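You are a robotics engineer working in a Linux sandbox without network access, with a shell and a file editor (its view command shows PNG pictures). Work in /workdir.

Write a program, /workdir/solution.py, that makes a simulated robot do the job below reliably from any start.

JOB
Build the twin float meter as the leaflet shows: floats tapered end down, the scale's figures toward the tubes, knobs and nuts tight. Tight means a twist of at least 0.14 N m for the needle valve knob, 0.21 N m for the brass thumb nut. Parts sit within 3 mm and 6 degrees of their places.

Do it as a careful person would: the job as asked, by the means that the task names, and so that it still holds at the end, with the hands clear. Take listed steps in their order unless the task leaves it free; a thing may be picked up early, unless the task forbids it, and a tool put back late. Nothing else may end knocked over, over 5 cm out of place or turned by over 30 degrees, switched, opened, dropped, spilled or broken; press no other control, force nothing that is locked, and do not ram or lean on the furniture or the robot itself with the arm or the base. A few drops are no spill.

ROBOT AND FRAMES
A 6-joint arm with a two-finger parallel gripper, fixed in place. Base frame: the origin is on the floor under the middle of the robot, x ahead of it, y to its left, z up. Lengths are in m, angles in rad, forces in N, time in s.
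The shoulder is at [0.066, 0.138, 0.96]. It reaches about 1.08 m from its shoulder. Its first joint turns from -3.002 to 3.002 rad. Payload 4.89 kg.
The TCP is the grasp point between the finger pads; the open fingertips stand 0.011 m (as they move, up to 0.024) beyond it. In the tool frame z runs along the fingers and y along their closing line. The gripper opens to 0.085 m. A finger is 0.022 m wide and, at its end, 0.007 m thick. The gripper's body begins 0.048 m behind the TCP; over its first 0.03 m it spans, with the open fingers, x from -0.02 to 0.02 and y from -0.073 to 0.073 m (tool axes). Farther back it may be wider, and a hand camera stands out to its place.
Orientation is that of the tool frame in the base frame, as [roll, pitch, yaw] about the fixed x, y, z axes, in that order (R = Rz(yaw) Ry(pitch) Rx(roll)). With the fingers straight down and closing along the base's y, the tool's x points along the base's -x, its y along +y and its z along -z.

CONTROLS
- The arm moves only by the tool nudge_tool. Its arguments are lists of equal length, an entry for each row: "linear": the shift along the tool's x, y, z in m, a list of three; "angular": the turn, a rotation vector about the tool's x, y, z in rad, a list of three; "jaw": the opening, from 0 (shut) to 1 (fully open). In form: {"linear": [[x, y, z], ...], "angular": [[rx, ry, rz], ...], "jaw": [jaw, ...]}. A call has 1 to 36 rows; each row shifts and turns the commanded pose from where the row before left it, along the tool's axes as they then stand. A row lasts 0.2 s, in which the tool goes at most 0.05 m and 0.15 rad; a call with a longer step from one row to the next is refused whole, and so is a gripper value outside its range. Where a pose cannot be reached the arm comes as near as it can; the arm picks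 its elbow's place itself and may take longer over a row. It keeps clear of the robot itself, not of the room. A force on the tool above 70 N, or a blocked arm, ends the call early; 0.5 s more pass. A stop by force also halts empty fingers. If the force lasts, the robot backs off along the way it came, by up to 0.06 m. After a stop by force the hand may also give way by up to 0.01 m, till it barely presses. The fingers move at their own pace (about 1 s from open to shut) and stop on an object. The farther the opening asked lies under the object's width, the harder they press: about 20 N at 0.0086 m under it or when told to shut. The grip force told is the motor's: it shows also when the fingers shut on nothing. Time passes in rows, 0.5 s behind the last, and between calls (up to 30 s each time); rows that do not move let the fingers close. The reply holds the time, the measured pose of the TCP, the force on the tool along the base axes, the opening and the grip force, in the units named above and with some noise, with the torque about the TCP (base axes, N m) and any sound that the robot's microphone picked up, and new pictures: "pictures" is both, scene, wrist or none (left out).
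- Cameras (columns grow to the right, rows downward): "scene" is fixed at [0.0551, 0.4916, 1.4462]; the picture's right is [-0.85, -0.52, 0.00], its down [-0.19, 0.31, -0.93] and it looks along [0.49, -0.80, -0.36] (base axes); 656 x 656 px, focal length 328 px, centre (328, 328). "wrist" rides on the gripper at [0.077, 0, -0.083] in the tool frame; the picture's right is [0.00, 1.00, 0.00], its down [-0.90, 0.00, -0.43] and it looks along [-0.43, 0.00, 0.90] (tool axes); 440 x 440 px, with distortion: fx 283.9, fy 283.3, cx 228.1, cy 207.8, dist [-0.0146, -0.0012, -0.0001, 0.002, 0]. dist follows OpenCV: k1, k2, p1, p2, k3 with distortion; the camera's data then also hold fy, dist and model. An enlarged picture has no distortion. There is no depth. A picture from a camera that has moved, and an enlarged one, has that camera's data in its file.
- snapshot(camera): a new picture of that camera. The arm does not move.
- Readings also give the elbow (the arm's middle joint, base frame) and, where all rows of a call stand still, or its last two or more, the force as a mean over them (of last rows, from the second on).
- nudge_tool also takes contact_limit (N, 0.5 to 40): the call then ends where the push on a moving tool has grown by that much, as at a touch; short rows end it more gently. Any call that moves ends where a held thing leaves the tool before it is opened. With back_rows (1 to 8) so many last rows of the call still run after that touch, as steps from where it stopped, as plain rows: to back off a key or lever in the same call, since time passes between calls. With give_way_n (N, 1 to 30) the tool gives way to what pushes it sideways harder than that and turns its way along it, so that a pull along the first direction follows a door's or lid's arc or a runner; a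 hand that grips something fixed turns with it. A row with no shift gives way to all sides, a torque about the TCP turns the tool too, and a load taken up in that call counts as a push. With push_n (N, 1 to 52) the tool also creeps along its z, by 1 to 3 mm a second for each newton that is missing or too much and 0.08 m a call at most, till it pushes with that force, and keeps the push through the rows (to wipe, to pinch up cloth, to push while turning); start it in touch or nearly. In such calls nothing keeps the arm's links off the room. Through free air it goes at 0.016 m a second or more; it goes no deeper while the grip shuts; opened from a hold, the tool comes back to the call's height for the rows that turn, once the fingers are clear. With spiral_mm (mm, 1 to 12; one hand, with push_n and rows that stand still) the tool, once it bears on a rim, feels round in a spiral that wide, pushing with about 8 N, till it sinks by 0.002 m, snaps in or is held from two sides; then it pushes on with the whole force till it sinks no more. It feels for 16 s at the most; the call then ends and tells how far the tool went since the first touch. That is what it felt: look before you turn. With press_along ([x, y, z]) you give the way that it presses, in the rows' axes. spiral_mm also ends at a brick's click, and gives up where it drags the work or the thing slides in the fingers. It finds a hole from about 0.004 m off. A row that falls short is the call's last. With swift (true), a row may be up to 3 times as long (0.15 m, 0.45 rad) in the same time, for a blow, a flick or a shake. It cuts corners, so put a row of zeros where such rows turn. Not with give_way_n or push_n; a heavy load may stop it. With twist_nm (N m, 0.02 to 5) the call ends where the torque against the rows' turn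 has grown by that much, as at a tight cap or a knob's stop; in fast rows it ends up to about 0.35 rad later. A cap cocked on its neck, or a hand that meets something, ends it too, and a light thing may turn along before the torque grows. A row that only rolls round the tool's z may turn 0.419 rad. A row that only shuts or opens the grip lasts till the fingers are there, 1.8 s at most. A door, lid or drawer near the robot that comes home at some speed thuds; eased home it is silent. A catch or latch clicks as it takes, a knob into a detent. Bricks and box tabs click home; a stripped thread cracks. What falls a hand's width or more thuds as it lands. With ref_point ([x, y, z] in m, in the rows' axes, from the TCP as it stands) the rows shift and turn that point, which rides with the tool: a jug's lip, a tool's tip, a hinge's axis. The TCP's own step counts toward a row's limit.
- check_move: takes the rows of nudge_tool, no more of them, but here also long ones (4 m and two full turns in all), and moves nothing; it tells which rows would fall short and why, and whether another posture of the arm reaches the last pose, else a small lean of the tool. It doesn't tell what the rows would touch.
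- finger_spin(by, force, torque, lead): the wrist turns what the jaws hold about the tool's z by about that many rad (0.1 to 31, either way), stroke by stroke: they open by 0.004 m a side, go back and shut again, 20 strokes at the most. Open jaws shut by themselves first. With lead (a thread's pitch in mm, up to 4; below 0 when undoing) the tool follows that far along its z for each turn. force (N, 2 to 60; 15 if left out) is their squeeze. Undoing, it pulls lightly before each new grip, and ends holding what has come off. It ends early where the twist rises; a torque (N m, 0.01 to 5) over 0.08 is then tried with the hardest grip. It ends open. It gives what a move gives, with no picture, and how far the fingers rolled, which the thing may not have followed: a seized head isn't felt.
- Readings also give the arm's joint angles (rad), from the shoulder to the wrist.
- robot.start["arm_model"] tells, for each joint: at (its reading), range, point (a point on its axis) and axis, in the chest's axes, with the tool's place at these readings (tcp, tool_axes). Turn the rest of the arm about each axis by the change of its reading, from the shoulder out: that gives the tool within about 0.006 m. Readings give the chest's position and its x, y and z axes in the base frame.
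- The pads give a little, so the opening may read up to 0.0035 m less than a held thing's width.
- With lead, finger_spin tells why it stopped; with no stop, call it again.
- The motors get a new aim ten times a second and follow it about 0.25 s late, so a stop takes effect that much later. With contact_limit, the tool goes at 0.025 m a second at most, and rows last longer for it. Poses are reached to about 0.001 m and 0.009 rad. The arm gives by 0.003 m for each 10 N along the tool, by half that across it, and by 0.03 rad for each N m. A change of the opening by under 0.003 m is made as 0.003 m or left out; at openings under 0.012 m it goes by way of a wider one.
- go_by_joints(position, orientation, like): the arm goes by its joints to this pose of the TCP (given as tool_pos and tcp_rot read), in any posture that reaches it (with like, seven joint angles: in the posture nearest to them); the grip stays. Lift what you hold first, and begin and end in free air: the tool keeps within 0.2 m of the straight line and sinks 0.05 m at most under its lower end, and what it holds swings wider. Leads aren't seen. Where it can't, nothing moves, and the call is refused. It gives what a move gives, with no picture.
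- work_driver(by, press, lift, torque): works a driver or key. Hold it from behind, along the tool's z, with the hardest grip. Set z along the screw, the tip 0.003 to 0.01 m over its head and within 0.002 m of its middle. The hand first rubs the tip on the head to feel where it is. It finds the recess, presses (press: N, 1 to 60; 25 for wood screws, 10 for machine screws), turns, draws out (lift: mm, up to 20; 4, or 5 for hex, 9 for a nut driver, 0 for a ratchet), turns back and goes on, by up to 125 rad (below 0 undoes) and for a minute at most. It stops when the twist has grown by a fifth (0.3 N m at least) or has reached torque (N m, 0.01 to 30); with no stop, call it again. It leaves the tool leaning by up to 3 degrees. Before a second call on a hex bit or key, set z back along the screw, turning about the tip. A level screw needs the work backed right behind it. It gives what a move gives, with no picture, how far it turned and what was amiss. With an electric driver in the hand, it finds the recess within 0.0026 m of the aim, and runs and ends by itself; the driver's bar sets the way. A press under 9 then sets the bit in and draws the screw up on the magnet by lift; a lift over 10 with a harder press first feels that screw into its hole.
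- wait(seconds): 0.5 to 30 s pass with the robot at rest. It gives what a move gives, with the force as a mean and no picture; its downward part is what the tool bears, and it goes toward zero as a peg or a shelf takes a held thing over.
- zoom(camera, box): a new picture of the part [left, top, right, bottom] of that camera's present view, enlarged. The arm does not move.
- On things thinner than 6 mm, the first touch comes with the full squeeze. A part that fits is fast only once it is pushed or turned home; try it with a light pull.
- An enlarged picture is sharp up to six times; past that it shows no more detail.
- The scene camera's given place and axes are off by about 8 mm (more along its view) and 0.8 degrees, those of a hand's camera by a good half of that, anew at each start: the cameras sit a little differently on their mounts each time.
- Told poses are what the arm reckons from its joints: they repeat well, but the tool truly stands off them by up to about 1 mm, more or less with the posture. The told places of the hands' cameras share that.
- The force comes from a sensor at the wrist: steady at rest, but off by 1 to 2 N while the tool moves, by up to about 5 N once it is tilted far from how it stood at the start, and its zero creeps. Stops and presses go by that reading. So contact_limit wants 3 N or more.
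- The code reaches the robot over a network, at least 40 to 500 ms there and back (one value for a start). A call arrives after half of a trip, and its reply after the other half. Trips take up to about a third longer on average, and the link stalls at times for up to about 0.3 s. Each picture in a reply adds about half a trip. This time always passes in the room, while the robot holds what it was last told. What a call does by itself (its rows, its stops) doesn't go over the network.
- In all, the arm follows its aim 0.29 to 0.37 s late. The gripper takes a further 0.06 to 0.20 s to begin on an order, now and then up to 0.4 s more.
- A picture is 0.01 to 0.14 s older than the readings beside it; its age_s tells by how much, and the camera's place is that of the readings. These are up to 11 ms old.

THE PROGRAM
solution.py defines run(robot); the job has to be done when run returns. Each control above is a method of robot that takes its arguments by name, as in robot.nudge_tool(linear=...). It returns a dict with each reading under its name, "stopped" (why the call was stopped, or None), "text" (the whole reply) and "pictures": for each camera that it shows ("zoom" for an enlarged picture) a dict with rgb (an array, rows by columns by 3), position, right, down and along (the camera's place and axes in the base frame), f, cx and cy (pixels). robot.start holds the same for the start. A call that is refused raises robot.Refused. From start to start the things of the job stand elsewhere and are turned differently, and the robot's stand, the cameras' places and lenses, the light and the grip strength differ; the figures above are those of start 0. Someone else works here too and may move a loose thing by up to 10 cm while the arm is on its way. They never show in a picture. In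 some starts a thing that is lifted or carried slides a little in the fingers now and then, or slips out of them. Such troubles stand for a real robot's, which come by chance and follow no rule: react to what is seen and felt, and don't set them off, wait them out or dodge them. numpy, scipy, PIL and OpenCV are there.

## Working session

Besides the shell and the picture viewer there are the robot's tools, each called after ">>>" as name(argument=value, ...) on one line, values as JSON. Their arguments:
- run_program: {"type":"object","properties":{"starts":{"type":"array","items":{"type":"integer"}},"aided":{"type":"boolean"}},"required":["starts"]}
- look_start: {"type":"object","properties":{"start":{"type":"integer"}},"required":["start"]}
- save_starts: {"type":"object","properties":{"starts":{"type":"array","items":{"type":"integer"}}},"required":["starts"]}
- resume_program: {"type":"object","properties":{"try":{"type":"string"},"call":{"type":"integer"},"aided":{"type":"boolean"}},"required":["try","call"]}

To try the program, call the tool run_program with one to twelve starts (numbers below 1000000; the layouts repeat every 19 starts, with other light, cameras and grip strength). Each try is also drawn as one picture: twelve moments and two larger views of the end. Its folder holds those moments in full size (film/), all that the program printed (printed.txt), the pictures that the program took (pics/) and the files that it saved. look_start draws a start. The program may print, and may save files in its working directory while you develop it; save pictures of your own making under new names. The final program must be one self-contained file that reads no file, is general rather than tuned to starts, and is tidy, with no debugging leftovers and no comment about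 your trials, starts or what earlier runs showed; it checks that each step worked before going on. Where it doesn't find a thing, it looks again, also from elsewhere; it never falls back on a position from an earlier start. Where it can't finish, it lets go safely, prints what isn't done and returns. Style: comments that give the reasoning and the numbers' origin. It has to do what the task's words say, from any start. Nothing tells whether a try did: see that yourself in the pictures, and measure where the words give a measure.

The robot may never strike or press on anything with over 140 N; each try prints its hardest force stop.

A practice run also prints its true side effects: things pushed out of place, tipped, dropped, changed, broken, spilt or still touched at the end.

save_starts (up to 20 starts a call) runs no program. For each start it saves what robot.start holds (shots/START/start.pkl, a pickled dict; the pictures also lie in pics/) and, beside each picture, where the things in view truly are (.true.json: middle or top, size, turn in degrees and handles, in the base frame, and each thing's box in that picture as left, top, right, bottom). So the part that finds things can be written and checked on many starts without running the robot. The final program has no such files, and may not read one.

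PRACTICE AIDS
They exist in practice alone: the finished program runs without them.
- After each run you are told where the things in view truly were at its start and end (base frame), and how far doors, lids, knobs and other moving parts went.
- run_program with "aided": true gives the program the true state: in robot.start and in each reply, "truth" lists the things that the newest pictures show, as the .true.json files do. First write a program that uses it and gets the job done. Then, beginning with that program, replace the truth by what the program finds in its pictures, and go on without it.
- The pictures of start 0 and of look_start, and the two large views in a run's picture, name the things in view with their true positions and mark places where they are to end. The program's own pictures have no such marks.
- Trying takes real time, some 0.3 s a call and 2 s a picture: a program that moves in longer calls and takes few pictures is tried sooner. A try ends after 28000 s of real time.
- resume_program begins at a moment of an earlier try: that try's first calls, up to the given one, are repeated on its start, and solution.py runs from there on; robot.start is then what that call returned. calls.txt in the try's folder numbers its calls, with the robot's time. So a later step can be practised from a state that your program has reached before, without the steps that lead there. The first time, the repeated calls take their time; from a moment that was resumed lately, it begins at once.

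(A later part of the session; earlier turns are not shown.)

```bash
cd /workdir; cat dev/p65_recognise.py dev/p70_eyes.py dev/p75_fixtures.py
```

```text
# --------------------------------------------------------- recognising parts

@functools.lru_cache(None)
def attitudes(kind):
    """The ways in which a part may stand, lean or lie, as rotations."""
    # Each entry has a turn about y, then a tilt about x (degrees), and how many headings are tried.
    if kind.turned:
        ways = [(0, 0, 1), (0, 22, 8), (0, 56, 12), (0, 90, 20), (0, 124, 12), (0, 158, 8), (0, 180, 1)]
    else:
        ways = [(0, tilt, 24) for tilt in (0, 90, -90, 180)]
        ways += [(spin, tilt, 16) for tilt in (-70, -45, -20, 20, 45, 70) for spin in range(0, 360, 45)] * kind.plate
        ways += [(spin, tilt, 16) for tilt in (0, 45, 90) for spin in (20, 45, 70, 90)] * kind.mirrored
    return [turn(2 * np.pi * k / count * EZ) @ turn(np.radians(tilt) * EX) @ turn(np.radians(spin) * EY)
            for spin, tilt, count in ways for k in range(count) if 0 <= tilt <= 90 or not kind.mirrored]


def is_level(R):
    return abs(R[2, 2]) > np.cos(0.02)


def in_sight(place, eye, things):
    return not any(blocked(np.array([place + 6 * MM * EZ]), eye, solid, thing.pose)[0]
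                   for thing in things for solid in thing.shape.opaque if solid.high[2] > 25 * MM)


class Evidence:
    """What some views show of the paints, but for what the things that are known account for."""

    def __init__(self, views, known):
        self.views, self.known, self.maps = views, known, {}

    def votes(self, view, paint):
        """For each pixel, from 1 (the paint) to -1 (another); 0 where it tells nothing."""
        if (view, paint) not in self.maps:
            open_to_view = np.ones(view.rgb.shape[:2], np.uint8)
            for thing in self.known:
                for coat in thing.coats:
                    points = thing.pose(coat.points)
                    if coat.paint in (None, paint) and view.camera.local(points)[:, 2].max() > 0.02:
                        cv2.fillConvexPoly(open_to_view, view.outline(points), 0, shift=4)
            self.maps[view, paint] = (2 * view.likeness(paint) - 1) * cv2.erode(open_to_view, np.ones((5, 5)))
        return self.maps[view, paint]

    def spots(self, paint, plan, height, allowed, count=6):
        """The places where the views agree best on a patch of the paint, at about a height."""
        votes = np.array([plan.draw(view, self.votes(view, paint), height) for view in self.views])
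        share = np.maximum(votes, 0).sum(0) / np.maximum(np.abs(votes).sum(0), 1.5) * allowed
        share = cv2.GaussianBlur(share, (0, 0), 3 * MM / plan.cell)
        places = []
        while len(places) < count and share.max() > 0.1:
            # A broad patch gives one place: its middle.
            _, patches = cv2.connectedComponents((share > 0.6 * share.max()).astype(np.uint8))
            patch = patches == patches.flat[share.argmax()]
            places.append(np.r_[plan.places[patch].mean(0), height])
            share[cv2.dilate(patch.astype(np.uint8), np.ones((round(16 * MM / plan.cell) | 1,) * 2)) > 0] = 0
        return places

    def near(self, place, count=4):
        """The views that show a place, one from each standpoint, those that show it best first."""
        def room(view):
            return min(view.side / 2 - np.abs(view.project(place) - view.side / 2).max(), 0.04 * view.scale(place))
        views = sorted((v for v in self.views if v.shows(place, 6) and in_sight(place, v.camera.p, self.known)),
                       key=room, reverse=True)
        return [v for k, v in enumerate(views)
                if all(np.linalg.norm(v.told.p - w.told.p) > 0.01 for w in views[:k])][:count]


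class Shadows:
    """Slides a part's outlines, as the views would cast them on the floor, over the paints there."""
    CELLS = 64

    def __init__(self, evidence, views, kind, place, floor):
        self.kind, self.views, self.place, self.floor = kind, views, place, floor
        self.plan = Plan(place, kind.shape.size * 1.1, kind.shape.size * 2.2 / self.CELLS)
        self.paints = list(dict.fromkeys(coat.paint for coat in kind.coats))
        self.spectra = np.fft.rfft2([[self.plan.draw(view, evidence.votes(view, paint), floor)
                                      for paint in self.paints] for view in views])

    def slide(self, R):
        """The votes that the part gathers in an attitude where it gathers most, and its pose there."""
        pose = Pose(self.place - R @ self.kind.shape.middle, R)
        pose = pose.shifted((self.floor - pose(self.kind.hull)[:, 2].min()) * EZ)
        labels = np.zeros((len(self.views), self.CELLS, self.CELLS), np.uint8)
        for view, drawn in zip(self.views, labels):
            eye = view.camera.p
            for coat in self.kind.coats:
                if coat.shows(pose.local(eye)):
                    rays = pose(coat.points) - eye
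                    cast = eye[:2] + rays[:, :2] * (self.floor - eye[2]) / np.minimum(rays[:, 2:], -0.02)
                    cells = np.rint(16 * (cast - self.plan.corner) / self.plan.cell).astype(np.int32)
                    cv2.fillConvexPoly(drawn, cv2.convexHull(cells), 1 + self.paints.index(coat.paint), shift=4)
        outlines = labels[:, None] == 1 + np.arange(len(self.paints))[:, None, None]
        votes = np.fft.irfft2((self.spectra * np.fft.rfft2(outlines).conj()).sum((0, 1)))
        reach = self.CELLS // 4
        votes = np.roll(votes, (reach, reach), (0, 1))[:2 * reach + 1, :2 * reach + 1]
        row, column = np.unravel_index(votes.argmax(), votes.shape)
        return votes.max(), pose.shifted(np.array([column - reach, row - reach, 0]) * self.plan.cell)

    def polish(self, votes, pose):
        """Tries small turns of the part; one that stands level stays so."""
        for step in (0.16, 0.08, 0.04, 0.02):
            axes = [EZ] + [unit(np.cross(pose.axis, EZ)), pose.axis][:0 if is_level(pose.R) else 2 - self.kind.turned]
            for axis in axes:
                tries = [self.slide(turn(s * step * axis) @ pose.R) for s in (-1, 1)]
                votes, pose = max([(votes, pose)] + tries, key=lambda t: t[0])
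        return pose


def rest(world, kind, pose):
    """The pose moved onto the floor that its lowest point is near to."""
    points = pose(kind.hull)
    lowest = points[points[:, 2] < points[:, 2].min() + 0.5 * MM].mean(0)
    return pose.shifted((world.floor(lowest + 3 * MM * EZ) - points[:, 2].min()) * EZ)


class Finding:
    """A part fitted to some views from a first pose, and how well they bear it out.

    `cover` is the share of its outline that has the right paint, `spill` the share of the rim
    round it that has its paint too, and `support` the share of its edges that are seen.
    """

    def __init__(self, evidence, views, kind, pose, stiffness, search):
        others = [(thing.shape, thing.pose) for thing in evidence.known
                  if np.linalg.norm(thing.middle - pose.p) < thing.shape.size / 2 + 0.12]
        wide = max(kind.shape.size / 30 / MM, 2.5)
        fit = Fit(views, kind.shape, pose, (wide, 0.8 * wide, 0.6 * wide, 1.5, 1.5, 1, 1), stiffness, others, search)
        self.kind, self.pose, self.support, self.points = kind, fit.pose, fit.support, fit.points
        inside, outside = [[0]], [[-1]]
        for view, slack in zip(views, fit.slack):
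            pose, labels = fit.pose.shifted(slack), np.zeros(view.rgb.shape[:2], np.uint8)
            for k, coat in enumerate(kind.coats):
                if coat.shows(pose.local(view.camera.p)):
                    cv2.fillConvexPoly(labels, view.outline(pose(coat.points)), k + 1, shift=4)
            scale = view.scale(pose(kind.shape.middle))
            rim = cv2.dilate(labels, np.ones((round(6 * MM * scale) | 1,) * 2)) > 0
            free, stride = np.isinf(view.hand_depth), max(round((scale * 0.7 * MM) ** 2), 1)
            inside += [evidence.votes(view, coat.paint)[(labels == k + 1) & free][::stride].repeat(coat.weight)
                       for k, coat in enumerate(kind.coats) if coat.paint is not PANE]
            outside.append(evidence.votes(view, kind.paint)[rim & (labels == 0) & free][::stride])
        self.cover, self.spill = (np.maximum(v, 0).sum() / max(np.abs(v).sum(), 0.5 * len(v))
                                  for v in map(np.concatenate, (inside, outside)))
        discord = 0.1 * np.mean((fit.slack ** 2).sum(1)) / (2 * MM) ** 2
        # What shows less than a third of its edges proves little.
        whole = sum(len(kind.shape.contour(fit.pose.local(view.camera.p)).points) for view in views)
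        self.quality = (self.cover - self.spill + self.support - discord) * min(3 * self.points / whole, 1)

    @property
    def middle(self):
        return self.pose(self.kind.shape.middle)


def resting(world, evidence, views, kind, pose, search):
    """The finding for a loose part: it stays on its floor, and level if it was."""
    tilting = 1e5 if is_level(pose.R) else 0
    finding = Finding(evidence, views, kind, pose, (0, 0, 1e3, tilting, tilting, 0), search)
    settled = rest(world, kind, finding.pose)
    if abs(settled.p[2] - finding.pose.p[2]) > 0.5 * MM:
        finding = Finding(evidence, views, kind, settled, (0, 0, 1e3, tilting, tilting, 0), 4)
    return finding


WELL_SEEN = 0.65  # a right pose shows 0.7 to 0.9 of an opaque part's edges, a wrong one about 0.3


def likeliest(findings):
    """Edges that are found count for a pose and those that are missing against it, however many it has."""
    most = max(f.points for f in findings)
    return max(findings, key=lambda f: f.quality - f.support + (f.support - 0.3) * f.points / most + 0.04 * is_level(f.pose.R))


def shaken(world, evidence, views, finding):
    """Fits again from attitudes close by while many edges are missing: the fit may have caught on wrong ones."""
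    kind = finding.kind
    for step in np.array([9, 14]) * MM / kind.shape.size:
        if finding.support > WELL_SEEN:
            break
        axes = [heading(k * np.pi / 3) for k in range(6)] + [s * EZ for s in (-1, -0.5, 0.5, 1) if not kind.turned]
        poses = [rest(world, kind, finding.pose.turned(step * axis, finding.middle)) for axis in axes]
        finding = likeliest([finding] + [resting(world, evidence, views, kind, pose, 4) for pose in poses])
    upright = EZ * np.sign(finding.pose.axis[2])
    if not is_level(finding.pose.R) and angle(finding.pose.axis, upright) < 0.2:
        pose = rest(world, kind, finding.pose.turned(swing(finding.pose.axis, upright), finding.middle))
        finding = likeliest([finding, resting(world, evidence, views, kind, pose, 4)])
    return finding


def red_corner(views, pose):
    """How well the views bear out the red corner that the scale has on its face, at a pose."""
    corner = pose(segment((-36, -2, 99), (-18, -2, 99), 9).points)
    return sum((view.sample(view.likeness(RED), view.project(corner)[None]) - 0.3).mean()
               for view in views if pose.local(view.camera.p)[1] < -0.05 and view.shows(corner).all())


def recognise(world, evidence, kind, place, thorough=True):
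    """The best finding for a part of a kind that may be near a place, or None without a view of it."""
    holders = [seat.pose for seat in world.holders
               if kind in seat.kinds and np.linalg.norm(seat.pose(kind.shape.middle) - place) < 15 * MM]
    if not evidence.near(place):
        return None
    for ways in (attitudes(kind)[::3], attitudes(kind))[:1 + thorough]:
        views = evidence.near(place)
        shadows = Shadows(evidence, views, kind, place, world.floor(place))
        tries = sorted((shadows.slide(R) for R in ways), key=lambda t: -t[0])
        votes, pose = tries[0]
        if votes > 0 and evidence.near(pose(kind.shape.middle)):
            place = pose(kind.shape.middle)
    # Either end up is always tried, and the best few of the other attitudes that differ from each other.
    level, tilted = [], []
    for votes, pose in tries:
        picks, most = (level, 1 + thorough) if is_level(pose.R) else (tilted, 1 + 2 * thorough)
        if len(picks) < most and all(angle(pose.axis, other.axis) > 0.6 for other in picks):
            picks.append(shadows.polish(votes, pose))
    search = 2 + kind.shape.size / 15 / MM
    findings = [likeliest([resting(world, evidence, views, kind, pose, search) for pose in poses])
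                for poses in (level + holders, tilted) if poses]
    if thorough and likeliest(findings).support < WELL_SEEN:
        findings = [shaken(world, evidence, views, finding) for finding in findings]
    best = likeliest(findings)
    if kind.plate:
        # The guard's faces are alike: it keeps the one that is to the front.
        best.pose = max(best.pose, best.pose @ level_pose((0, 0, 0), np.pi),
                        key=lambda pose: red_corner(views, pose) if kind is SCALE else pose.R[:, 1] @ world.base.pose.R[:, 1])
    return best


# ------------------------------------------------------------------- looking

class Eyes:
    """Takes the wrist camera to where it sees a thing, and fits the thing to what it shows."""

    def __init__(self, world):
        self.world, self.arm, self.mount = world, world.arm, Mount()
        self.lens = View(world.robot.start["pictures"]["wrist"], self.mount)
        self.seat = self.arm.pose.inverse() @ self.lens.told

    def camera_at(self, pose):
        return pose @ self.seat @ self.mount.error

    def zoom(self, target, span):
        """An enlarged picture, about a span (m) wide at the target, from where the arm stands."""
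        q = self.camera_at(self.arm.pose).local(target)
        side = self.lens.side
        # Beyond six times an enlargement shows no more.
        half = int(np.clip(self.lens.f * span / 2 / q[2], side / 12, side / 2 - 1))
        column, row = np.clip(self.lens.centre + self.lens.f * q[:2] / q[2], half, side - half).astype(int).tolist()
        reply = self.world.robot.zoom(camera="wrist", box=[column - half, row - half, column + half, row + half])
        view = View(reply["pictures"]["zoom"], self.mount)
        view.note_hand(placed(gripper_balls(round(self.arm.gap / MM)), self.arm.pose))
        return view

    def gaze(self, target, azimuth, slant, distance):
        """The tool's pose at which the camera looks at the target from an azimuth, a slant off the vertical."""
        back = np.sin(slant) * heading(azimuth) + np.cos(slant) * EZ
        right = -heading(azimuth + np.pi / 2)
        return Pose(target + distance * back, np.c_[right, np.cross(-back, right), -back]) @ self.seat.inverse()

    def face(self, target, azimuth, slant, distance):
        """Faces a target from the given side, or from the nearest one that the arm can get to and that has a free view."""
        # Open fingers leave the widest view.
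        gap = FULL_GAP if self.world.held is None else None
        balls, obstacles = gripper_balls(round(gap / MM)) if gap else self.world.moving_balls(), self.world.obstacles()
        others = [thing for thing in self.world.standing() if thing.distance(target) > 6 * MM]
        changes = sorted(itertools.product(np.arange(-2.4, 2.5, 0.3), (0, -0.2, 0.2), (0, 0.04, 0.08, -0.06, 0.14, -0.12)),
                         key=lambda c: abs(c[0]) + 2 * abs(c[1]) + 6 * abs(c[2]))
        for aside, flatter, farther in changes:
            pose = self.gaze(target, azimuth + aside, slant + flatter, distance + farther)
            if self.world.clearance(pose, balls, obstacles) > 20 * MM and in_sight(target, self.camera_at(pose).p, others):
                with contextlib.suppress(NoWay):
                    return self.world.travel(pose, gap)
        raise NoWay("no place to look from")

    def look(self, target, span, azimuth, slant, distance):
        self.face(target, azimuth, slant, distance)
        return self.zoom(target, span)


# ------------------------------------------------------ the bench's fixtures

def bench_blue(rgb):
    red, green, blue = np.moveaxis(rgb + 1.0, -1, 0)
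    return (blue > 1.22 * red) & (green > 1.1 * red) & (blue > 40)


def lightness(view, dark):
    """From 0 for pixels that are coloured or darker than a share of white, to 1 for white ones."""
    least = view.rgb.min(2)
    return np.clip((least / np.percentile(least, 95) - dark) / (0.85 - dark), 0, 1)


def bench_outline(views):
    """The corners of the blue bench top, as far as the views show it."""
    plan = Plan((0, 0), 1.3, 5 * MM)
    blue = np.max([plan.draw(view, bench_blue(view.rgb), BENCH_HEIGHT) for view in views], 0) > 0.5
    count, labels, stats, _ = cv2.connectedComponentsWithStats(blue.astype(np.uint8))
    if count < 2:
        raise Trouble("the bench isn't in the pictures")
    return cv2.convexHull(plan.places[labels == 1 + stats[1:, cv2.CC_STAT_AREA].argmax()].astype(np.float32))


def find_bench(picture):
    """The bench's frame from the scene camera: in its middle, with y away from the robot."""
    middle, (wide, deep), degrees = cv2.minAreaRect(bench_outline([View(picture, Mount())]))
    back = np.radians(degrees + 90 * (wide > deep))
    back += np.pi * (heading(back)[:2] @ middle < 0)
    return level_pose((*middle, BENCH_HEIGHT), back - np.pi / 2)


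# Seen from above: the base is a light block with two dark slots on a dark plate, a tray a light
# square on the dark bench, and the leaflet's foot a light bar with the bench before it.
BASE_PATTERN = [(-80, 80, -68, 58, -1), (-66, 66, -60, 44, 1)] + [
    (-40, 40, y - 2.5, y + 2.5, -3) for y in (FRONT_SLOT, BACK_SLOT)]
TRAY_PATTERN = [(-145, 145, -150, 150, -1), (-125, 125, -130, 130, 1), (-105, 105, -110, 110, 0)]
LEAFLET_PATTERN = [(-235, 235, -20, 25, -1), (-210, 210, 0, 25, 1)]
LEVEL = (0, 0, 1e3, 1e5, 1e5, 0)  # the stiffness for a thing that stands on a known floor


def match_pattern(view, light, pattern, height, near, reach, turn_reach):
    """The pose within reach (m, rad) of another at which a pattern fits a picture best."""
    size = np.abs([r[:4] for r in pattern]).max() * MM
    plan = Plan(near.p, reach + 1.2 * size, (reach + size) / 100)
    yaws = near.yaw + np.arange(-turn_reach, turn_reach + 0.01, plan.cell / size)
    _, x, y, yaw = plan.find(plan.draw(view, light, BENCH_HEIGHT + height * MM, 0.3), pattern, yaws)
    return level_pose((x, y, BENCH_HEIGHT), yaw)


def spot_base(view, near, reach, turn_reach, others=()):
    """The base's fit to one picture. Its height is left free, as the camera may be off its told place."""
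    pose = match_pattern(view, lightness(view, 0), BASE_PATTERN, BLOCK_TOP, near, reach, turn_reach)
    rough = Fit([view], BASE, pose, (5, 4, 4, 3, 3, 2), (0, 0, 0.2, 100, 100, 0), others)
    return Fit([view], BASE, rough.pose, (2, 2, 1.5, 1.5, 1, 1, 1), others=others)


def calibrate(mount, fits):
    """Finds the camera's error on its mount that makes all fits of the base agree; gives the base's pose."""
    seen = []
    for fit in fits:
        points = seen_contour(fit.views[0], BASE, fit.pose).points
        seen.append((fit.views[0], fit.pose.local(points), fit.views[0].project(points)))

    def misses(x):
        mount.error = Pose(x[:3], turn(x[3:6]))
        base = level_pose((x[6], x[7], BENCH_HEIGHT), x[8])
        return np.concatenate([(view.project(base(points)) - pixels).ravel() for view, points, pixels in seen])

    best = least_squares(misses, np.r_[np.zeros(6), fits[0].pose.p[:2], fits[0].pose.yaw], x_scale=0.01).x
    misses(best)
    return level_pose((best[6], best[7], BENCH_HEIGHT), best[8])


def spot_leaflet(view, base):
    return match_pattern(view, lightness(view, 0.5), LEAFLET_PATTERN, 0, base @ Pose((0, 0.15, 0)), 0.15, 0.3)


def spot_trays(overview, views, base):
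    """The trays to both sides of the base; their holders tell which is which."""
    fits = []
    for side in (-1, 1):
        pose = match_pattern(overview, lightness(overview, 0.3), TRAY_PATTERN, TRAY_RIM,
                             base @ Pose((side * 0.27, -0.05, 0)), 0.1, 0.6)
        near = [view for view in views if view.shows(pose(box_corners(TUBE_TRAY))).any()]
        fits.append([Fit(near, shape, pose, (8, 6, 4, 3, 2, 1.5, 1.5), LEVEL) for shape in (TUBE_TRAY, FRAME_TRAY)])
    (left_tube, left_frame), (right_tube, right_frame) = fits
    return max((left_tube, right_frame), (right_tube, left_frame), key=lambda pair: pair[0].support + pair[1].support)


def balance(mount, views, trays):
    """Sets the camera's gains and vividness so that the trays and the bench take on their true colours."""
    floor = np.array(list(itertools.product(range(-110, 111, 10), range(-110, 111, 10), [TRAY_FLOOR]))) * MM
    floors = np.concatenate([tray.pose(floor) for tray in trays])
    # Parts cover only a small share of both, so the medians are theirs.
    beige = np.concatenate([view.sample(view.rgb, view.project(floors)[None])[0, view.shows(floors)] for view in views])
    blue = np.concatenate([view.rgb[bench_blue(view.rgb)][::9] for view in views])
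    seen, true = np.log([np.median(beige, 0), np.median(blue, 0)]), np.log(FURNITURE)
    seen_tint, true_tint = (colours - colours.mean(1, keepdims=True) for colours in (seen, true))
    mount.vividness = np.linalg.norm(true_tint[0] - true_tint[1]) / np.linalg.norm(seen_tint[0] - seen_tint[1])
    mount.gain = np.exp(true.mean() - seen.mean() + (true_tint / mount.vividness - seen_tint).mean(0))
```

```bash
cd /workdir; cat dev/p80_finder.py
```

```text
# --------------------------------------------------------- finding the parts

# Till they are found, the things on the bench are taken to fill these boxes: the tallest loose
# part stands 108 mm high, the base's rods 184 mm and the leaflet, behind them, 270 mm.
UNSEEN_FIXTURES = Thing("fixtures", Shape([Box((-700, 700), (-400, 400), (0, 200)),
                                           Box((-700, 700), (50, 400), (0, 280))], [], opaque=[]))
UNSEEN_PARTS = Thing("loose parts", Shape([Box((-600, 600), (-320, 400), (0, 112))], [], opaque=[]))

# Places (m, in the base's frame) that are looked at from two sides each, and those sides' azimuths.
SURVEYS = ((((-0.33, -0.04), (0, -0.04), (0.33, -0.04)), (0.65, -0.65)),
           (((0.42, -0.12), (0.14, -0.14), (-0.14, -0.14), (-0.42, -0.12), (-0.36, 0.16), (0, 0.06), (0.36, 0.16)),
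            (1.2, -1.2)))

# The paints in the order in which they are looked for, the doubtful ones last, and the quality from
# which a finding is beyond doubt. Right ones reach 1.3 to 1.9, but only about 1 for glass and white.
SURE = {WHITE: 1.0, BLUE: 1.3, GREEN: 1.3, ORANGE: 1.3, YELLOW: 1.3, BRASS: 1.3, RED: 1.25, GLASS: 0.95, BLACK: 1.12}
DOUBT = 0.3  # a finding so far under that still counts if there is no better one
# In the meter other parts hide much of a part, and the tubes shade the white scale, so less is asked.
IN_PLACE = {paint: (0.3 if paint is WHITE else 0.5) * sure for paint, sure in SURE.items()}


class Finder:
    def __init__(self, world):
        self.world, self.eyes = world, Eyes(world)
        self.bench, self.outline = None, None

    @property
    def front(self):
        return self.bench.yaw - np.pi / 2

    def find_fixtures(self):
        """Finds the base, and calibrates the camera on it; then the leaflet, the trays and the parts."""
        world, eyes = self.world, self.eyes
        self.bench = UNSEEN_FIXTURES.pose = find_bench(world.robot.start["pictures"]["scene"])
        world.things = [UNSEEN_FIXTURES]
        for aside in (0, 0.4, -0.4):
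            overview = eyes.look(self.bench((0, -0.05, 0)), 2, self.front + aside, 0.25, 0.62)
            fit = spot_base(overview, self.bench, 0.25, 0.5)
            if fit.support > 0.35:
                break
        else:
            raise Trouble("the meter's base wasn't found")
        self.bench = UNSEEN_PARTS.pose = world.base.pose = level_pose((*fit.pose.p[:2], BENCH_HEIGHT), fit.pose.yaw)
        leaflet = Thing("leaflet", LEAFLET, spot_leaflet(overview, self.bench), LEAFLET_COATS)
        world.things = [UNSEEN_PARTS, leaflet]
        self.calibrate()
        self.bench, leaflet.pose = world.base.pose, spot_leaflet(overview, world.base.pose)

        views = self.survey(*SURVEYS[0])
        self.outline = bench_outline([overview] + views)
        tube_tray, frame_tray = (Thing("tray", fit.shape, fit.pose) for fit in spot_trays(overview, views, self.bench))
        world.things = [leaflet, tube_tray, frame_tray]
        balance(eyes.mount, views, [tube_tray, frame_tray])
        say('balance', eyes.mount.gain.round(2), round(eyes.mount.vividness, 2))  #D
        world.holders = [Seat([kind], at_mm(x, y, TRAY_FLOOR), tube_tray, 12)
                         for kind, (x, y, _) in zip((WIDE_TUBE, NARROW_TUBE), TUBE_HOLDERS)]
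        world.holders += [Seat([SCALE, GUARD], at_mm(0, y, TRAY_FLOOR), frame_tray, 16) for y in (SCALE_HOLDER, GUARD_HOLDER)]
        with self.wary():
            self.sort_out(views)

    def calibrate(self):
        """Looks at the base from far, near and all round: only so do a shift and a turn of the camera differ."""
        world, eyes, fits = self.world, self.eyes, []
        middle = world.base.pose((0, -0.008, 0.04))
        for aside, slant, distance in ((0, 0.25, 0.6), (1.4, 0.54, 0.34), (0, 0.69, 0.34), (-1.4, 0.54, 0.34),
                                       (-0.3, 0.3, 0.3), (0.7, 0.14, 0.34), (-0.7, 0.5, 0.45)):
            fit = spot_base(eyes.look(middle, 0.19, self.front + aside, slant, distance), world.base.pose, 0.04, 0.12)
            say("calib", round(fit.support, 2), mm(fit.pose.p - world.base.pose.p))  #D
            if fit.support > 0.45:
                fits.append(fit)
            if len(fits) == 5:
                break
        if len(fits) < 3:
            raise Trouble("the meter's base wasn't seen well enough")
        world.base.pose = calibrate(eyes.mount, fits)
        say("mount", mm(eyes.mount.error.p), np.degrees(turn_vector(eyes.mount.error.R)).round(2), eyes.mount.gain.round(2))  #D

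    @contextlib.contextmanager
    def wary(self):
        """While a part is missing it may stand anywhere, so the hand keeps above all of them."""
        self.world.things.append(UNSEEN_PARTS)
        try:
            yield
        finally:
            self.world.things.remove(UNSEEN_PARTS)

    def survey(self, places, asides):
        """Four enlarged pictures from each standpoint: the smallest part needs about 2 pixels a mm."""
        views = []
        for k, (x, y) in enumerate(places):
            for aside in asides[::(-1) ** k]:
                try:
                    self.eyes.face(self.bench((x, y, 0)), self.front + aside, 0.55, 0.5)
                except NoWay:
                    continue
                camera = self.eyes.camera_at(self.world.arm.pose)
                views += [self.eyes.zoom(camera((right, down, 0.5)), 0.25) for right in (-0.11, 0.11) for down in (-0.125, 0.085)]
        return views

    def missing(self, paint):
        return [part for part in self.world.parts if part.pose is None and part.kind.paint is paint]

    def sort_out(self, views):
        """Finds the missing parts that some views of the bench hint at."""
        for paint, sure in SURE.items():
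            doubtful = []
            for place in self.likely_places(views, paint):
                finding = self.inspect(paint, place)
                if finding is not None and finding.quality > sure:
                    self.accept(finding)
                elif finding is not None:
                    doubtful.append(finding)
            for finding in sorted(doubtful, key=lambda f: -f.quality):
                if any(part.kind is finding.kind for part in self.missing(paint)) and self.is_new(finding.middle):
                    self.accept(finding)

    def loose_kinds(self, paint):
        return list(dict.fromkeys(p.kind for p in self.world.parts if p.on_base is None and p.kind.paint is paint))

    def is_new(self, place):
        return all(np.linalg.norm(part.middle - place) > 10 * MM for part in self.world.parts if part.pose is not None)

    def likely_places(self, views, paint):
        """Yields places worth a close look, the likeliest first, for as long as a part of the paint is missing."""
        plan, tried = Plan(self.bench((0, 0.05, 0)), 0.6, 3 * MM), []
        on_bench = np.zeros(plan.places.shape[:2], np.uint8)
        cv2.fillConvexPoly(on_bench, np.rint((self.outline - plan.corner) / plan.cell).astype(np.int32), 1)
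        on_bench = cv2.dilate(on_bench, np.ones((5, 5)))
        # A part's middle is about 10 mm up, or 50 mm if it is tall or has fallen on the base.
        for height in (50, 10) if paint in (GLASS, WHITE) else (10, 50):
            if not self.missing(paint):
                return
            evidence, kinds = Evidence(views, self.world.standing()), [part.kind for part in self.missing(paint)]
            places = evidence.spots(paint, plan, BENCH_HEIGHT + height * MM, on_bench, 10 if paint is BLACK else 6)
            places += [seat.pose(kind.shape.middle) for seat in self.world.holders for kind in set(kinds) if kind in seat.kinds]
            guesses = [recognise(self.world, evidence, kind, place, False) for place in places for kind in set(kinds)]
            guesses = sorted((g for g in guesses if self.is_credible(g, 0.45)), key=lambda g: -g.quality)
            say("guesses", kinds[0].name, height, [(round(g.quality, 2), self.bench.local(g.middle).round(3).tolist()) for g in guesses[:5]])  #D
            looks = len(kinds) + 2
            for guess in guesses:
                if looks and self.missing(paint) and self.is_new(guess.middle) and all(
                        np.linalg.norm(guess.middle - place) > 15 * MM for place in tried):
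                    looks -= 1
                    tried.append(guess.middle)
                    yield guess.middle

    def inspect(self, paint, place):
        """The loose part of a paint that close looks at a place show, if any."""
        kinds, views, best = self.loose_kinds(paint), [], None
        span = max(kind.shape.size for kind in kinds) + 0.035
        # Starting on the side where the hand is saves a swing.
        side = np.sign(self.bench.local(self.eyes.camera_at(self.world.arm.pose).p - place + self.bench.p)[0]) or 1
        for aside, slant in ((0.7, 0.55), (-0.7, 0.42), (0, 0.72)):
            try:
                views.append(self.eyes.look(place, span, self.front + side * aside, slant, 0.3))
            except NoWay:
                continue
            if len(views) > 1:
                evidence = Evidence(views, self.world.standing())
                findings = [f for f in (recognise(self.world, evidence, kind, place) for kind in kinds) if f is not None]
                best = max(findings, key=lambda f: f.quality, default=None)
                say("inspect", len(views), [show(f, self.bench) for f in findings])  #D
                keep("inspect", self.world, views=views, kinds=[k.name for k in kinds], place=place)  #D
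                if best is None or not SURE[paint] - 2 * DOUBT < best.quality < SURE[paint] + 0.1:
                    break
                place = best.middle
        # Colour without edges is only a patch of the same paint.
        return best if self.is_credible(best, SURE[paint] - DOUBT) and best.support > 0.17 else None

    def is_credible(self, finding, quality):
        return finding is not None and finding.quality > quality and cv2.pointPolygonTest(
            self.outline, tuple(finding.middle[:2]), True) > -5 * MM

    def accept(self, finding):
        """Gives the pose to a missing part of its kind; with none missing, someone has moved a known one."""
        parts = [part for part in self.world.parts if part.kind is finding.kind and part.on_base is None]
        min(parts, key=lambda p: 0 if p.pose is None else np.linalg.norm(p.middle - finding.middle)).pose = finding.pose

    def find(self, part, last_seen=None):
        """Looks for a part where it was last seen, then all over the bench, from ever more sides."""
        with self.wary():
            finding = None if last_seen is None else self.inspect(part.kind.paint, last_seen)
            if finding is not None and finding.quality > SURE[part.kind.paint] - DOUBT / 2:
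                self.accept(finding)
            for places, asides in SURVEYS:
                if part.pose is None:
                    self.sort_out(self.survey(places, asides))

    def check_base(self):
        """Corrects the base's pose by a picture from where the hand is. False if that doesn't show it there."""
        world = self.world
        view = self.eyes.zoom(world.base.pose((0, -0.01, 0.04)), 0.2)
        keep("base", world, views=[view])  #D
        others = [(part.shape, part.pose) for part in world.parts if part.on_base is not None or part is world.held]
        # A right fit finds 0.5 to 0.9 of the edges; one that is off along a side still finds up to 0.4.
        for search, enough in ((3, 0.5), (12, 0.42)):
            fit = Fit([view], BASE, world.base.pose, (search / 2, 2, 1.5, 1, 1, 0.8), LEVEL, others, search)
            say("base", mm(fit.pose.p - world.base.pose.p), round(np.degrees(fit.pose.yaw - world.base.pose.yaw), 2), round(fit.support, 2), fit.points)  #D
            if fit.support > enough:
                world.move_base(fit.pose)
                return True
        return False

    def mounted_pose(self, views, part, poses):
        """The pose near one of some poses in the meter at which the views show a part, if they do."""
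        if not views:
            return None
        eye, middle = np.mean([view.camera.p for view in views], 0), poses[0](part.shape.middle)
        known = []
        for thing in self.world.standing(part):
            # Only what is opaque and nearer hides the part's paint.
            hides = isinstance(thing, Part) and thing.kind.coats[0].paint not in (GLASS, PANE) and (
                np.linalg.norm(thing.middle - eye) < np.linalg.norm(middle - eye))
            known.append(Thing(thing.name, thing.shape, thing.pose, thing.coats if hides else ()))
        evidence = Evidence(views, known)
        if part.kind.plate:
            # The slot's play lets it lean by 2.5 degrees.
            poses = [pose.turned(lean * pose.R[:, 0], pose((0, 0, 8 * MM))) for pose in poses for lean in (0, 0.044, -0.044)]
        best = max((Finding(evidence, views, part.kind, pose, (5, 5, 0.2, 1e3, 1e3, 1e3), 3) for pose in poses),
                   key=lambda finding: finding.quality)
        say("mounted", len(views), show(best, self.world.base.pose), mm(best.pose.p - poses[0].p))  #D
        return best.pose if best.quality > IN_PLACE[part.kind.paint] else None

    def find_base(self):
        """Looks for the base from high above: someone may have moved it."""
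        world = self.world
        for aside in (0, 0.8, -0.8):
            self.eyes.face(world.base.pose.p, self.front + aside, 0.2, 0.46)
            if self.check_base():
                return
            before, fit = world.base.pose, spot_base(self.eyes.zoom(world.base.pose.p, 0.42), world.base.pose, 0.12, 0.8)
            world.move_base(level_pose((*fit.pose.p[:2], BENCH_HEIGHT), fit.pose.yaw))
            if self.check_base():
                return
            world.move_base(before)
        raise Trouble("the meter's base wasn't found again")

    def free_spot(self, part):
        """The roomiest place on the bare bench before the base, where a part can be stood or laid."""
        places = self.bench([(x, y, 0) for x in np.arange(-0.2, 0.21, 0.02) for y in np.arange(-0.22, -0.11, 0.015)])
        things = self.world.standing(part)
        # Low things such as a tray's rim hinder the hand less than tall ones.
        room = np.min([np.maximum(solid.distance(thing.pose.local(places + 2 * MM * EZ)), 0)
                       * (1.6 if solid.high[2] < 13 * MM else 1) for thing in things for solid in thing.shape.solids], 0)
        edge = np.array([cv2.pointPolygonTest(self.outline, tuple(place[:2]), True) for place in places])
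        return places[np.minimum(room, edge).argmax()]
```

```bash
cd /workdir; cat dev/p85_hands.py
```

```text
# ------------------------------------------------------------------ handling

TOUCH = 4.0  # N: a light touch that is still well above the sensor's noise in motion
HOVER = 10 * MM

# Where to try again (mm) when a part meets the rim. Round holes have about 1.3 mm of play and
# chamfer; a slot has 0.3 mm and no chamfer, but only the way across it matters at first.
ROUND_TRIES = [np.zeros(3)] + [1.8 * MM * heading(np.radians(a)) for a in (0, 180, 60, 240, 120, 300)]
SLOT_TRIES = [y * MM * EY for y in (0, 0.45, -0.45, 0, 0.9, -0.9, 0.2, -0.2, 1.35, -1.35, 0.7, -0.7, 1.8, -1.8, 2.3, -2.3)]


class Hands:
    """Takes parts up and puts them into seats, by sight and then by feel."""

    def __init__(self, world, finder):
        self.world, self.arm, self.finder, self.eyes = world, world.arm, finder, finder.eyes

    def holds(self, part):
        # The pads give, so the opening reads up to 3.5 mm under the width.
        return -3.5 * MM < self.arm.gap - part.kind.width < 2 * MM

    def check_hold(self):
        if not self.holds(self.world.held):
            raise Trouble("it slipped out of the fingers")

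    def stopovers(self, part):
        """Where a part may be put down to be taken anew: upright if possible, else lying, else as it is."""
        kind, spot = part.kind, self.finder.free_spot(part)
        holders = [holder for holder in self.world.holders if kind.plate and kind in holder.kinds
                   and all(other.distance(holder.pose((0, 0, 0.05))) > 3 * MM for other in self.world.standing(part))]
        seats = [Seat([kind], holder.local @ level_pose((0, 0, 0), yaw), holder.carrier, holder.depth / MM)
                 for holder in holders for yaw in (0, np.pi)]
        level = turn(self.finder.bench.yaw * EZ)
        ways = [] if kind.plate else [level]
        if kind.turned:
            ways += [level @ turn(yaw * EZ) @ turn(np.pi / 2 * EX) for yaw in np.radians((90, 270, 0, 180))]
        if kind.plate:
            face_up = turn(-np.sign(-part.pose.R[2, 1] or 1) * np.pi / 2 * EX)
            ways += [level @ turn(yaw * EZ) @ face_up for yaw in np.radians((90, 270, 0, 180))]
        else:
            ways.append(part.pose.R)
        poses = [rest(self.world, kind, Pose(spot - R @ kind.shape.middle, R)) for R in ways]
        return seats + [Seat([kind], pose) for pose in poses]

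    def advance(self, part, seat):
        """Takes a part to its seat or, if no good grip suits both ends, a stage nearer. True if it is in."""
        stopovers = self.stopovers(part)
        useful = list(itertools.takewhile(
            lambda s: np.linalg.norm(s.pose.p - part.pose.p) > 0.03 or angle(s.pose.axis, part.pose.axis) > 0.4, stopovers))
        # A move that costs 6 has a weak grip and passes within a millimetre or two of several things.
        for goal, limit in [(seat, 6)] + [(stopover, np.inf) for stopover in useful] + [(seat, np.inf)]:
            move = plan_move(self.world, part, goal.pose, limit)
            if move.take is not None:
                break
        else:
            raise NoWay("there is no room to take it")
        say("plan", "seat" if goal is seat else stopovers.index(goal), round(move.cost, 2), "grip", mm(move.grip.tool.p), round(np.degrees(angle(move.grip.tool.axis, -EZ))), "slant", round(np.degrees(angle(move.take.pose.axis, -EZ))))  #D
        self.pick(part, move)
        for goal in [goal] + stopovers:
            with contextlib.suppress(NoWay):
                self.deliver(goal)
                return goal is seat
        raise Trouble("there is no room to put it down")

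    def reach_down(self, goal):
        """Lowers the open fingers round a part. The force reading wavers while the tool moves, so
        only a second stop at the same height counts as a touch."""
        arm = self.arm
        arm.follow([goal.shifted(STANDOFF * EZ)], rest=0)
        for _ in range(4):
            before = arm.pose.p[2]
            if arm.line(goal, 0.005, contact_limit=TOUCH + 1):
                return
            say("reach stop", mm(arm.pose.p - goal.p), arm.force.round(1))  #D
            if before - arm.pose.p[2] < 0.7 * MM:
                break
        if arm.pose.p[2] - goal.p[2] > 2 * MM:
            raise Trouble("the fingers met something on the way down")
        arm.rise(MM)

    def pick(self, part, move):
        world, arm, kind = self.world, self.arm, part.kind
        part.pose = move.start
        world.travel(move.take.pose.shifted(STANDOFF * EZ), move.take.gap)
        view = self.eyes.zoom(part.middle, kind.shape.size + 0.025)
        seen = Finding(Evidence([view], world.standing(part)), [view], kind, part.pose,
                       (0, 0, 1e3, 1e4, 1e4, 1e4 * kind.turned), 4)
        say("hover", show(seen, self.finder.bench), mm(seen.middle - part.middle))  #D
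        keep("hover", world, views=[view], part=part.name, pose=part.pose)  #D
        if seen.quality < 0.6 * SURE[kind.paint] or np.linalg.norm(seen.middle - part.middle) > 5 * MM:
            raise Trouble("it isn't where it was seen")
        take, part.pose = seen.pose @ part.pose.inverse() @ move.take.pose, seen.pose
        world.failed.append(take)
        self.reach_down(take)
        arm.set_gap(0)
        say("shut", mm(arm.gap), arm.reply["grip_force"], arm.force)  #D
        if not self.holds(part):
            shut = arm.gap
            arm.set_gap(max(move.take.gap, shut + 4 * MM))
            raise Trouble(f"the fingers shut to {shut / MM:.0f} mm")
        # The pads have pushed the part to their middle and set it square between them.
        tool = part.pose.inverse() @ arm.pose
        closing = unit(tool.R[:, 1] * [1, 1, 0]) if kind.turned else np.round(tool.R[:, 1])
        tool = tool.turned(swing(tool.R[:, 1], closing), tool.p)
        world.held, world.in_hand = part, tool.shifted(-closing * (closing @ tool.p)).inverse()
        arm.rise(STANDOFF)
        self.check_hold()
        world.failed.clear()
        if not kind.plate:
            self.look_in_hand()

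    def look_in_hand(self):
        """Corrects the held part's pose in the fingers. False if it has slid noticeably."""
        world, part, tool = self.world, self.world.held, self.arm.pose
        self.check_hold()
        shape, was = part.shape, tool @ world.in_hand
        view = self.eyes.zoom(was(shape.middle), shape.size + 0.012)
        others = [(thing.shape, thing.pose) for thing in world.standing() if thing.distance(was(shape.middle)) < 0.1]

        def refit(sinking, lean=None):
            pose = was.shifted(-sinking * EZ)
            if lean is None:
                return Fit([view], shape, pose, (2, 2, 1.5, 1, 1, 0.8, 0.6), (1, 0.2, 8, 60, 40, 20), others, axes=tool.R)
            return Fit([view], shape, pose.turned(lean * tool.R[:, 1], tool.p), (4, 3, 2, 2, 1.5, 1, 1, 0.8, 0.6),
                       (0, 0.2, 0, 20, 0, 10), others, 6, tool.R)

        # One picture tells little of depth and tilt, so the simplest account gets a lead:
        # it sits as gripped, or it has sunk straight down, or it has also swung between the pads.
        fit, slide = refit(0), min(np.ptp(part.kind.band), 25 * MM)
        sinkings = np.arange(0, slide, 2 * MM) if fit.support < WELL_SEEN else [0]
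        leans = np.arange(-0.3, 0.31, 0.06) if shape.size > 0.1 else (0, -0.12, 0.12, -0.3, 0.3)
        accounts = ([(0.14, fit)] + [(0.1, refit(sinking)) for sinking in sinkings[1:]]
                    + [(0, refit(sinking, lean)) for sinking in sinkings[::3] for lean in leans])
        _, best = max(accounts, key=lambda a: a[0] + a[1].support * min(a[1].points / max(0.8 * fit.points, 1), 1)
                      - 0.003 * np.linalg.norm(a[1].pose.p - was.p) / MM)
        say("inhand", round(fit.support, 2), fit.points, round(best.support, 2), best is fit, mm(tool.local(best.pose.p) - world.in_hand.p), np.degrees(turn_vector(best.pose.R @ was.R.T) @ tool.R).round(1), "gap", mm(self.arm.gap))  #D
        keep("inhand", world, views=[view], part=part.name, pose=was, fit=best.pose)  #D
        part.pose, world.in_hand = best.pose, tool.inverse() @ best.pose
        return np.linalg.norm(best.pose(part.kind.hull) - was(part.kind.hull), axis=1).max() < 2.5 * MM

    def deliver(self, seat):
        """Brings the held part into a seat, and lets go only once it is in."""
        world, arm, part = self.world, self.arm, self.world.held
        slotted = part.kind.plate and seat.depth > 0
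        keeps_face = np.array([True, False]) if part.kind.plate else True
        for _ in range(5):
            stance = best_stance(world, Grip(part.kind, world.in_hand.inverse()), seat.pose, world.obstacles(), keeps_face)
            if stance.pose is None:
                raise NoWay("there is no room for the hand")
            hover = stance.pose.shifted((seat.depth + HOVER) * EZ)
            # Before the lines of a slot a plate's edges are easily mistaken, so it is looked at elsewhere.
            world.travel(self.over_bench(hover) if slotted else hover)
            if not self.look_in_hand():
                continue
            if slotted:
                world.travel(hover)
            if seat.carrier is world.base:
                before, seen = seat.pose, self.finder.check_base()
                if not seen:
                    self.finder.find_base()
                if np.linalg.norm(seat.pose.p - before.p) > 3 * MM:
                    continue
                if not seen:
                    world.travel(hover)
            home = self.homing(seat.pose)
            if self.slot_in(home, seat) if slotted else self.feel_in(home, seat.depth, ROUND_TRIES):
                if part.kind in THREADS and seat.carrier is world.base:
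                    self.start_thread(seat.pose.p)
                part.pose = arm.pose @ world.in_hand
                arm.set_gap(stance.gap)
                world.held = None
                arm.rise(STANDOFF)
                return
        raise Trouble("it doesn't go into its place")

    def over_bench(self, pose):
        """The tool's pose shifted to where the held part hangs low over the bare bench, if there is room."""
        world = self.world
        shift = self.finder.free_spot(world.held) - (pose @ world.in_hand).p
        poses = (pose.shifted(shift + height * EZ) for height in np.arange(0.025, 0.2, 0.025))
        return next((p for p in poses if world.clearance(p, world.moving_balls(), world.obstacles()) > 10 * MM), pose)

    def homing(self, goal):
        """The tool's pose, nearest to its present one, at which the held part is at a goal."""
        now = self.arm.aim @ self.world.in_hand
        if self.world.held.kind.turned:
            R = turn(swing(now.axis, goal.axis)) @ now.R
        else:
            R = max(goal.R, goal.R @ turn(np.pi * EZ), key=lambda R: np.trace(R @ now.R.T))
        return Pose(goal.p, R) @ self.world.in_hand.inverse()

    def lower(self, height, force=TOUCH):
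        """Lowers the held part till it rests, or the TCP is at a height. After each stop the arm
        starts anew from where it is, so it follows a chamfer."""
        arm = self.arm
        for _ in range(8):
            before = arm.pose.p[2]
            free = arm.line(arm.aim.shifted((height - arm.aim.p[2]) * EZ), 0.002, contact_limit=force)
            say("  lower", free, mm(arm.pose.p[2] - height), arm.force.round(1), arm.torque.round(2), mm(arm.pose.p - arm.aim.p))  #D
            self.check_hold()
            if free or before - arm.pose.p[2] < 0.7 * MM:
                return

    def feel_in(self, home, depth, tries, beyond=3 * MM):
        """Lowers the part at places round the tool's pose `home`, till it sinks below the rim."""
        arm = self.arm
        for offset in tries:
            if arm.line(home.shifted(offset + (depth + 4 * MM) * EZ), 0.01, rest=1, contact_limit=2 * TOUCH):
                self.lower(home.p[2] - beyond)
            if arm.pose.p[2] - home.p[2] > depth + 2.5 * MM:
                # It touches above the rim, so it has slid in the fingers.
                say("touch above the rim", mm(arm.pose.p[2] - home.p[2]))  #D
                arm.rise(HOVER)
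                break
            if 3 * MM < arm.pose.p[2] - home.p[2] < depth - 8 * MM:
                # It is in, but binds on a long way down, as the head does on the rods.
                self.lower(home.p[2] - beyond, 2 * TOUCH)
            say("feel", mm(offset), "above", mm(self.arm.pose.p[2] - home.p[2]), "off", mm((self.arm.pose @ self.world.in_hand).p - (home @ self.world.in_hand).p))  #D
            if arm.pose.p[2] - home.p[2] < max(depth / 2, depth - 8 * MM, 3 * MM):
                return True
            arm.rise(home.p[2] + depth + 4 * MM - arm.aim.p[2])
        return False

    def slot_in(self, home, seat):
        """Feeds a plate in by one corner, draws that to the slot's end, and rights the plate about it.

        So only the way across the slot has to be found; its walls then turn the plate square.
        """
        arm, slot, dip, inset = self.arm, seat.pose, 6 * MM, 3 * MM
        along, lift = slot.R[:, 0], seat.depth - dip
        corner = slot((40 * MM, 0, lift))
        tip = 0.11 * slot.R[:, 1]  # this keeps the other corner 2.8 mm above the rim
        tipped = home.shifted(lift * EZ).turned(tip, corner).shifted(-inset * along)
        if not self.feel_in(tipped, dip, [slot.R @ offset for offset in SLOT_TRIES], beyond=0):
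            return False
        arm.line(arm.aim.shifted(2.5 * inset * along), 0.001, contact_limit=TOUCH - 1)
        corner = (arm.aim @ tipped.inverse())(corner - inset * along)
        say("slot end", bool(arm.stopped), mm(slot.local(corner)), arm.force.round(1))  #D
        start = arm.aim
        arm.follow([start.turned(-t * tip, corner) for t in np.arange(1, 9) / 8], contact_limit=2 * TOUCH)
        say("righted", bool(arm.stopped), arm.force.round(1), arm.torque.round(2), mm(slot.local((arm.pose @ self.world.in_hand).p)))  #D
        self.lower(home.p[2] - 3 * MM)
        say("slot above", mm(arm.pose.p[2] - home.p[2]))  #D
        if arm.pose.p[2] - home.p[2] < seat.depth / 2:
            return True
        arm.rise(seat.depth)
        return False

    def start_thread(self, centre):
        """A first bit of a turn makes the thread catch, so that the part can't topple when it is let go."""
        world, arm = self.world, self.arm
        balls, obstacles = swept_balls(round(world.held.kind.width / MM) + 11, round(arm.gap / MM)), world.obstacles()
        poses = (arm.aim.turned(-a * EZ, centre) for a in np.arange(0.08, 0.5, 0.08))
        arm.follow(list(itertools.takewhile(lambda pose: world.clearance(pose, balls, obstacles) > 2 * MM, poses)))
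        world.held.turning = 0.0
        say("start thread", arm.force.round(1), arm.torque.round(2))  #D

    def recover(self, part):
        """After a trouble, leaves the hand empty and clear. Gives the place where the part was last seen."""
        world, arm = self.world, self.arm
        if world.held is part and self.holds(part):
            arm.rise(STANDOFF)
            for stopover in self.stopovers(part):
                if world.held is part and self.holds(part):
                    with contextlib.suppress(Trouble):
                        self.deliver(stopover)
        if world.held is part:
            part.pose = arm.pose @ world.in_hand
            if self.holds(part):
                self.lower(world.bench_height)
                arm.set_gap(arm.gap + 6 * MM)
            world.held = None
        arm.rise(STANDOFF)
        return np.r_[part.middle[:2], min(part.middle[2], world.floor(part.middle) + part.shape.size / 3)]
```

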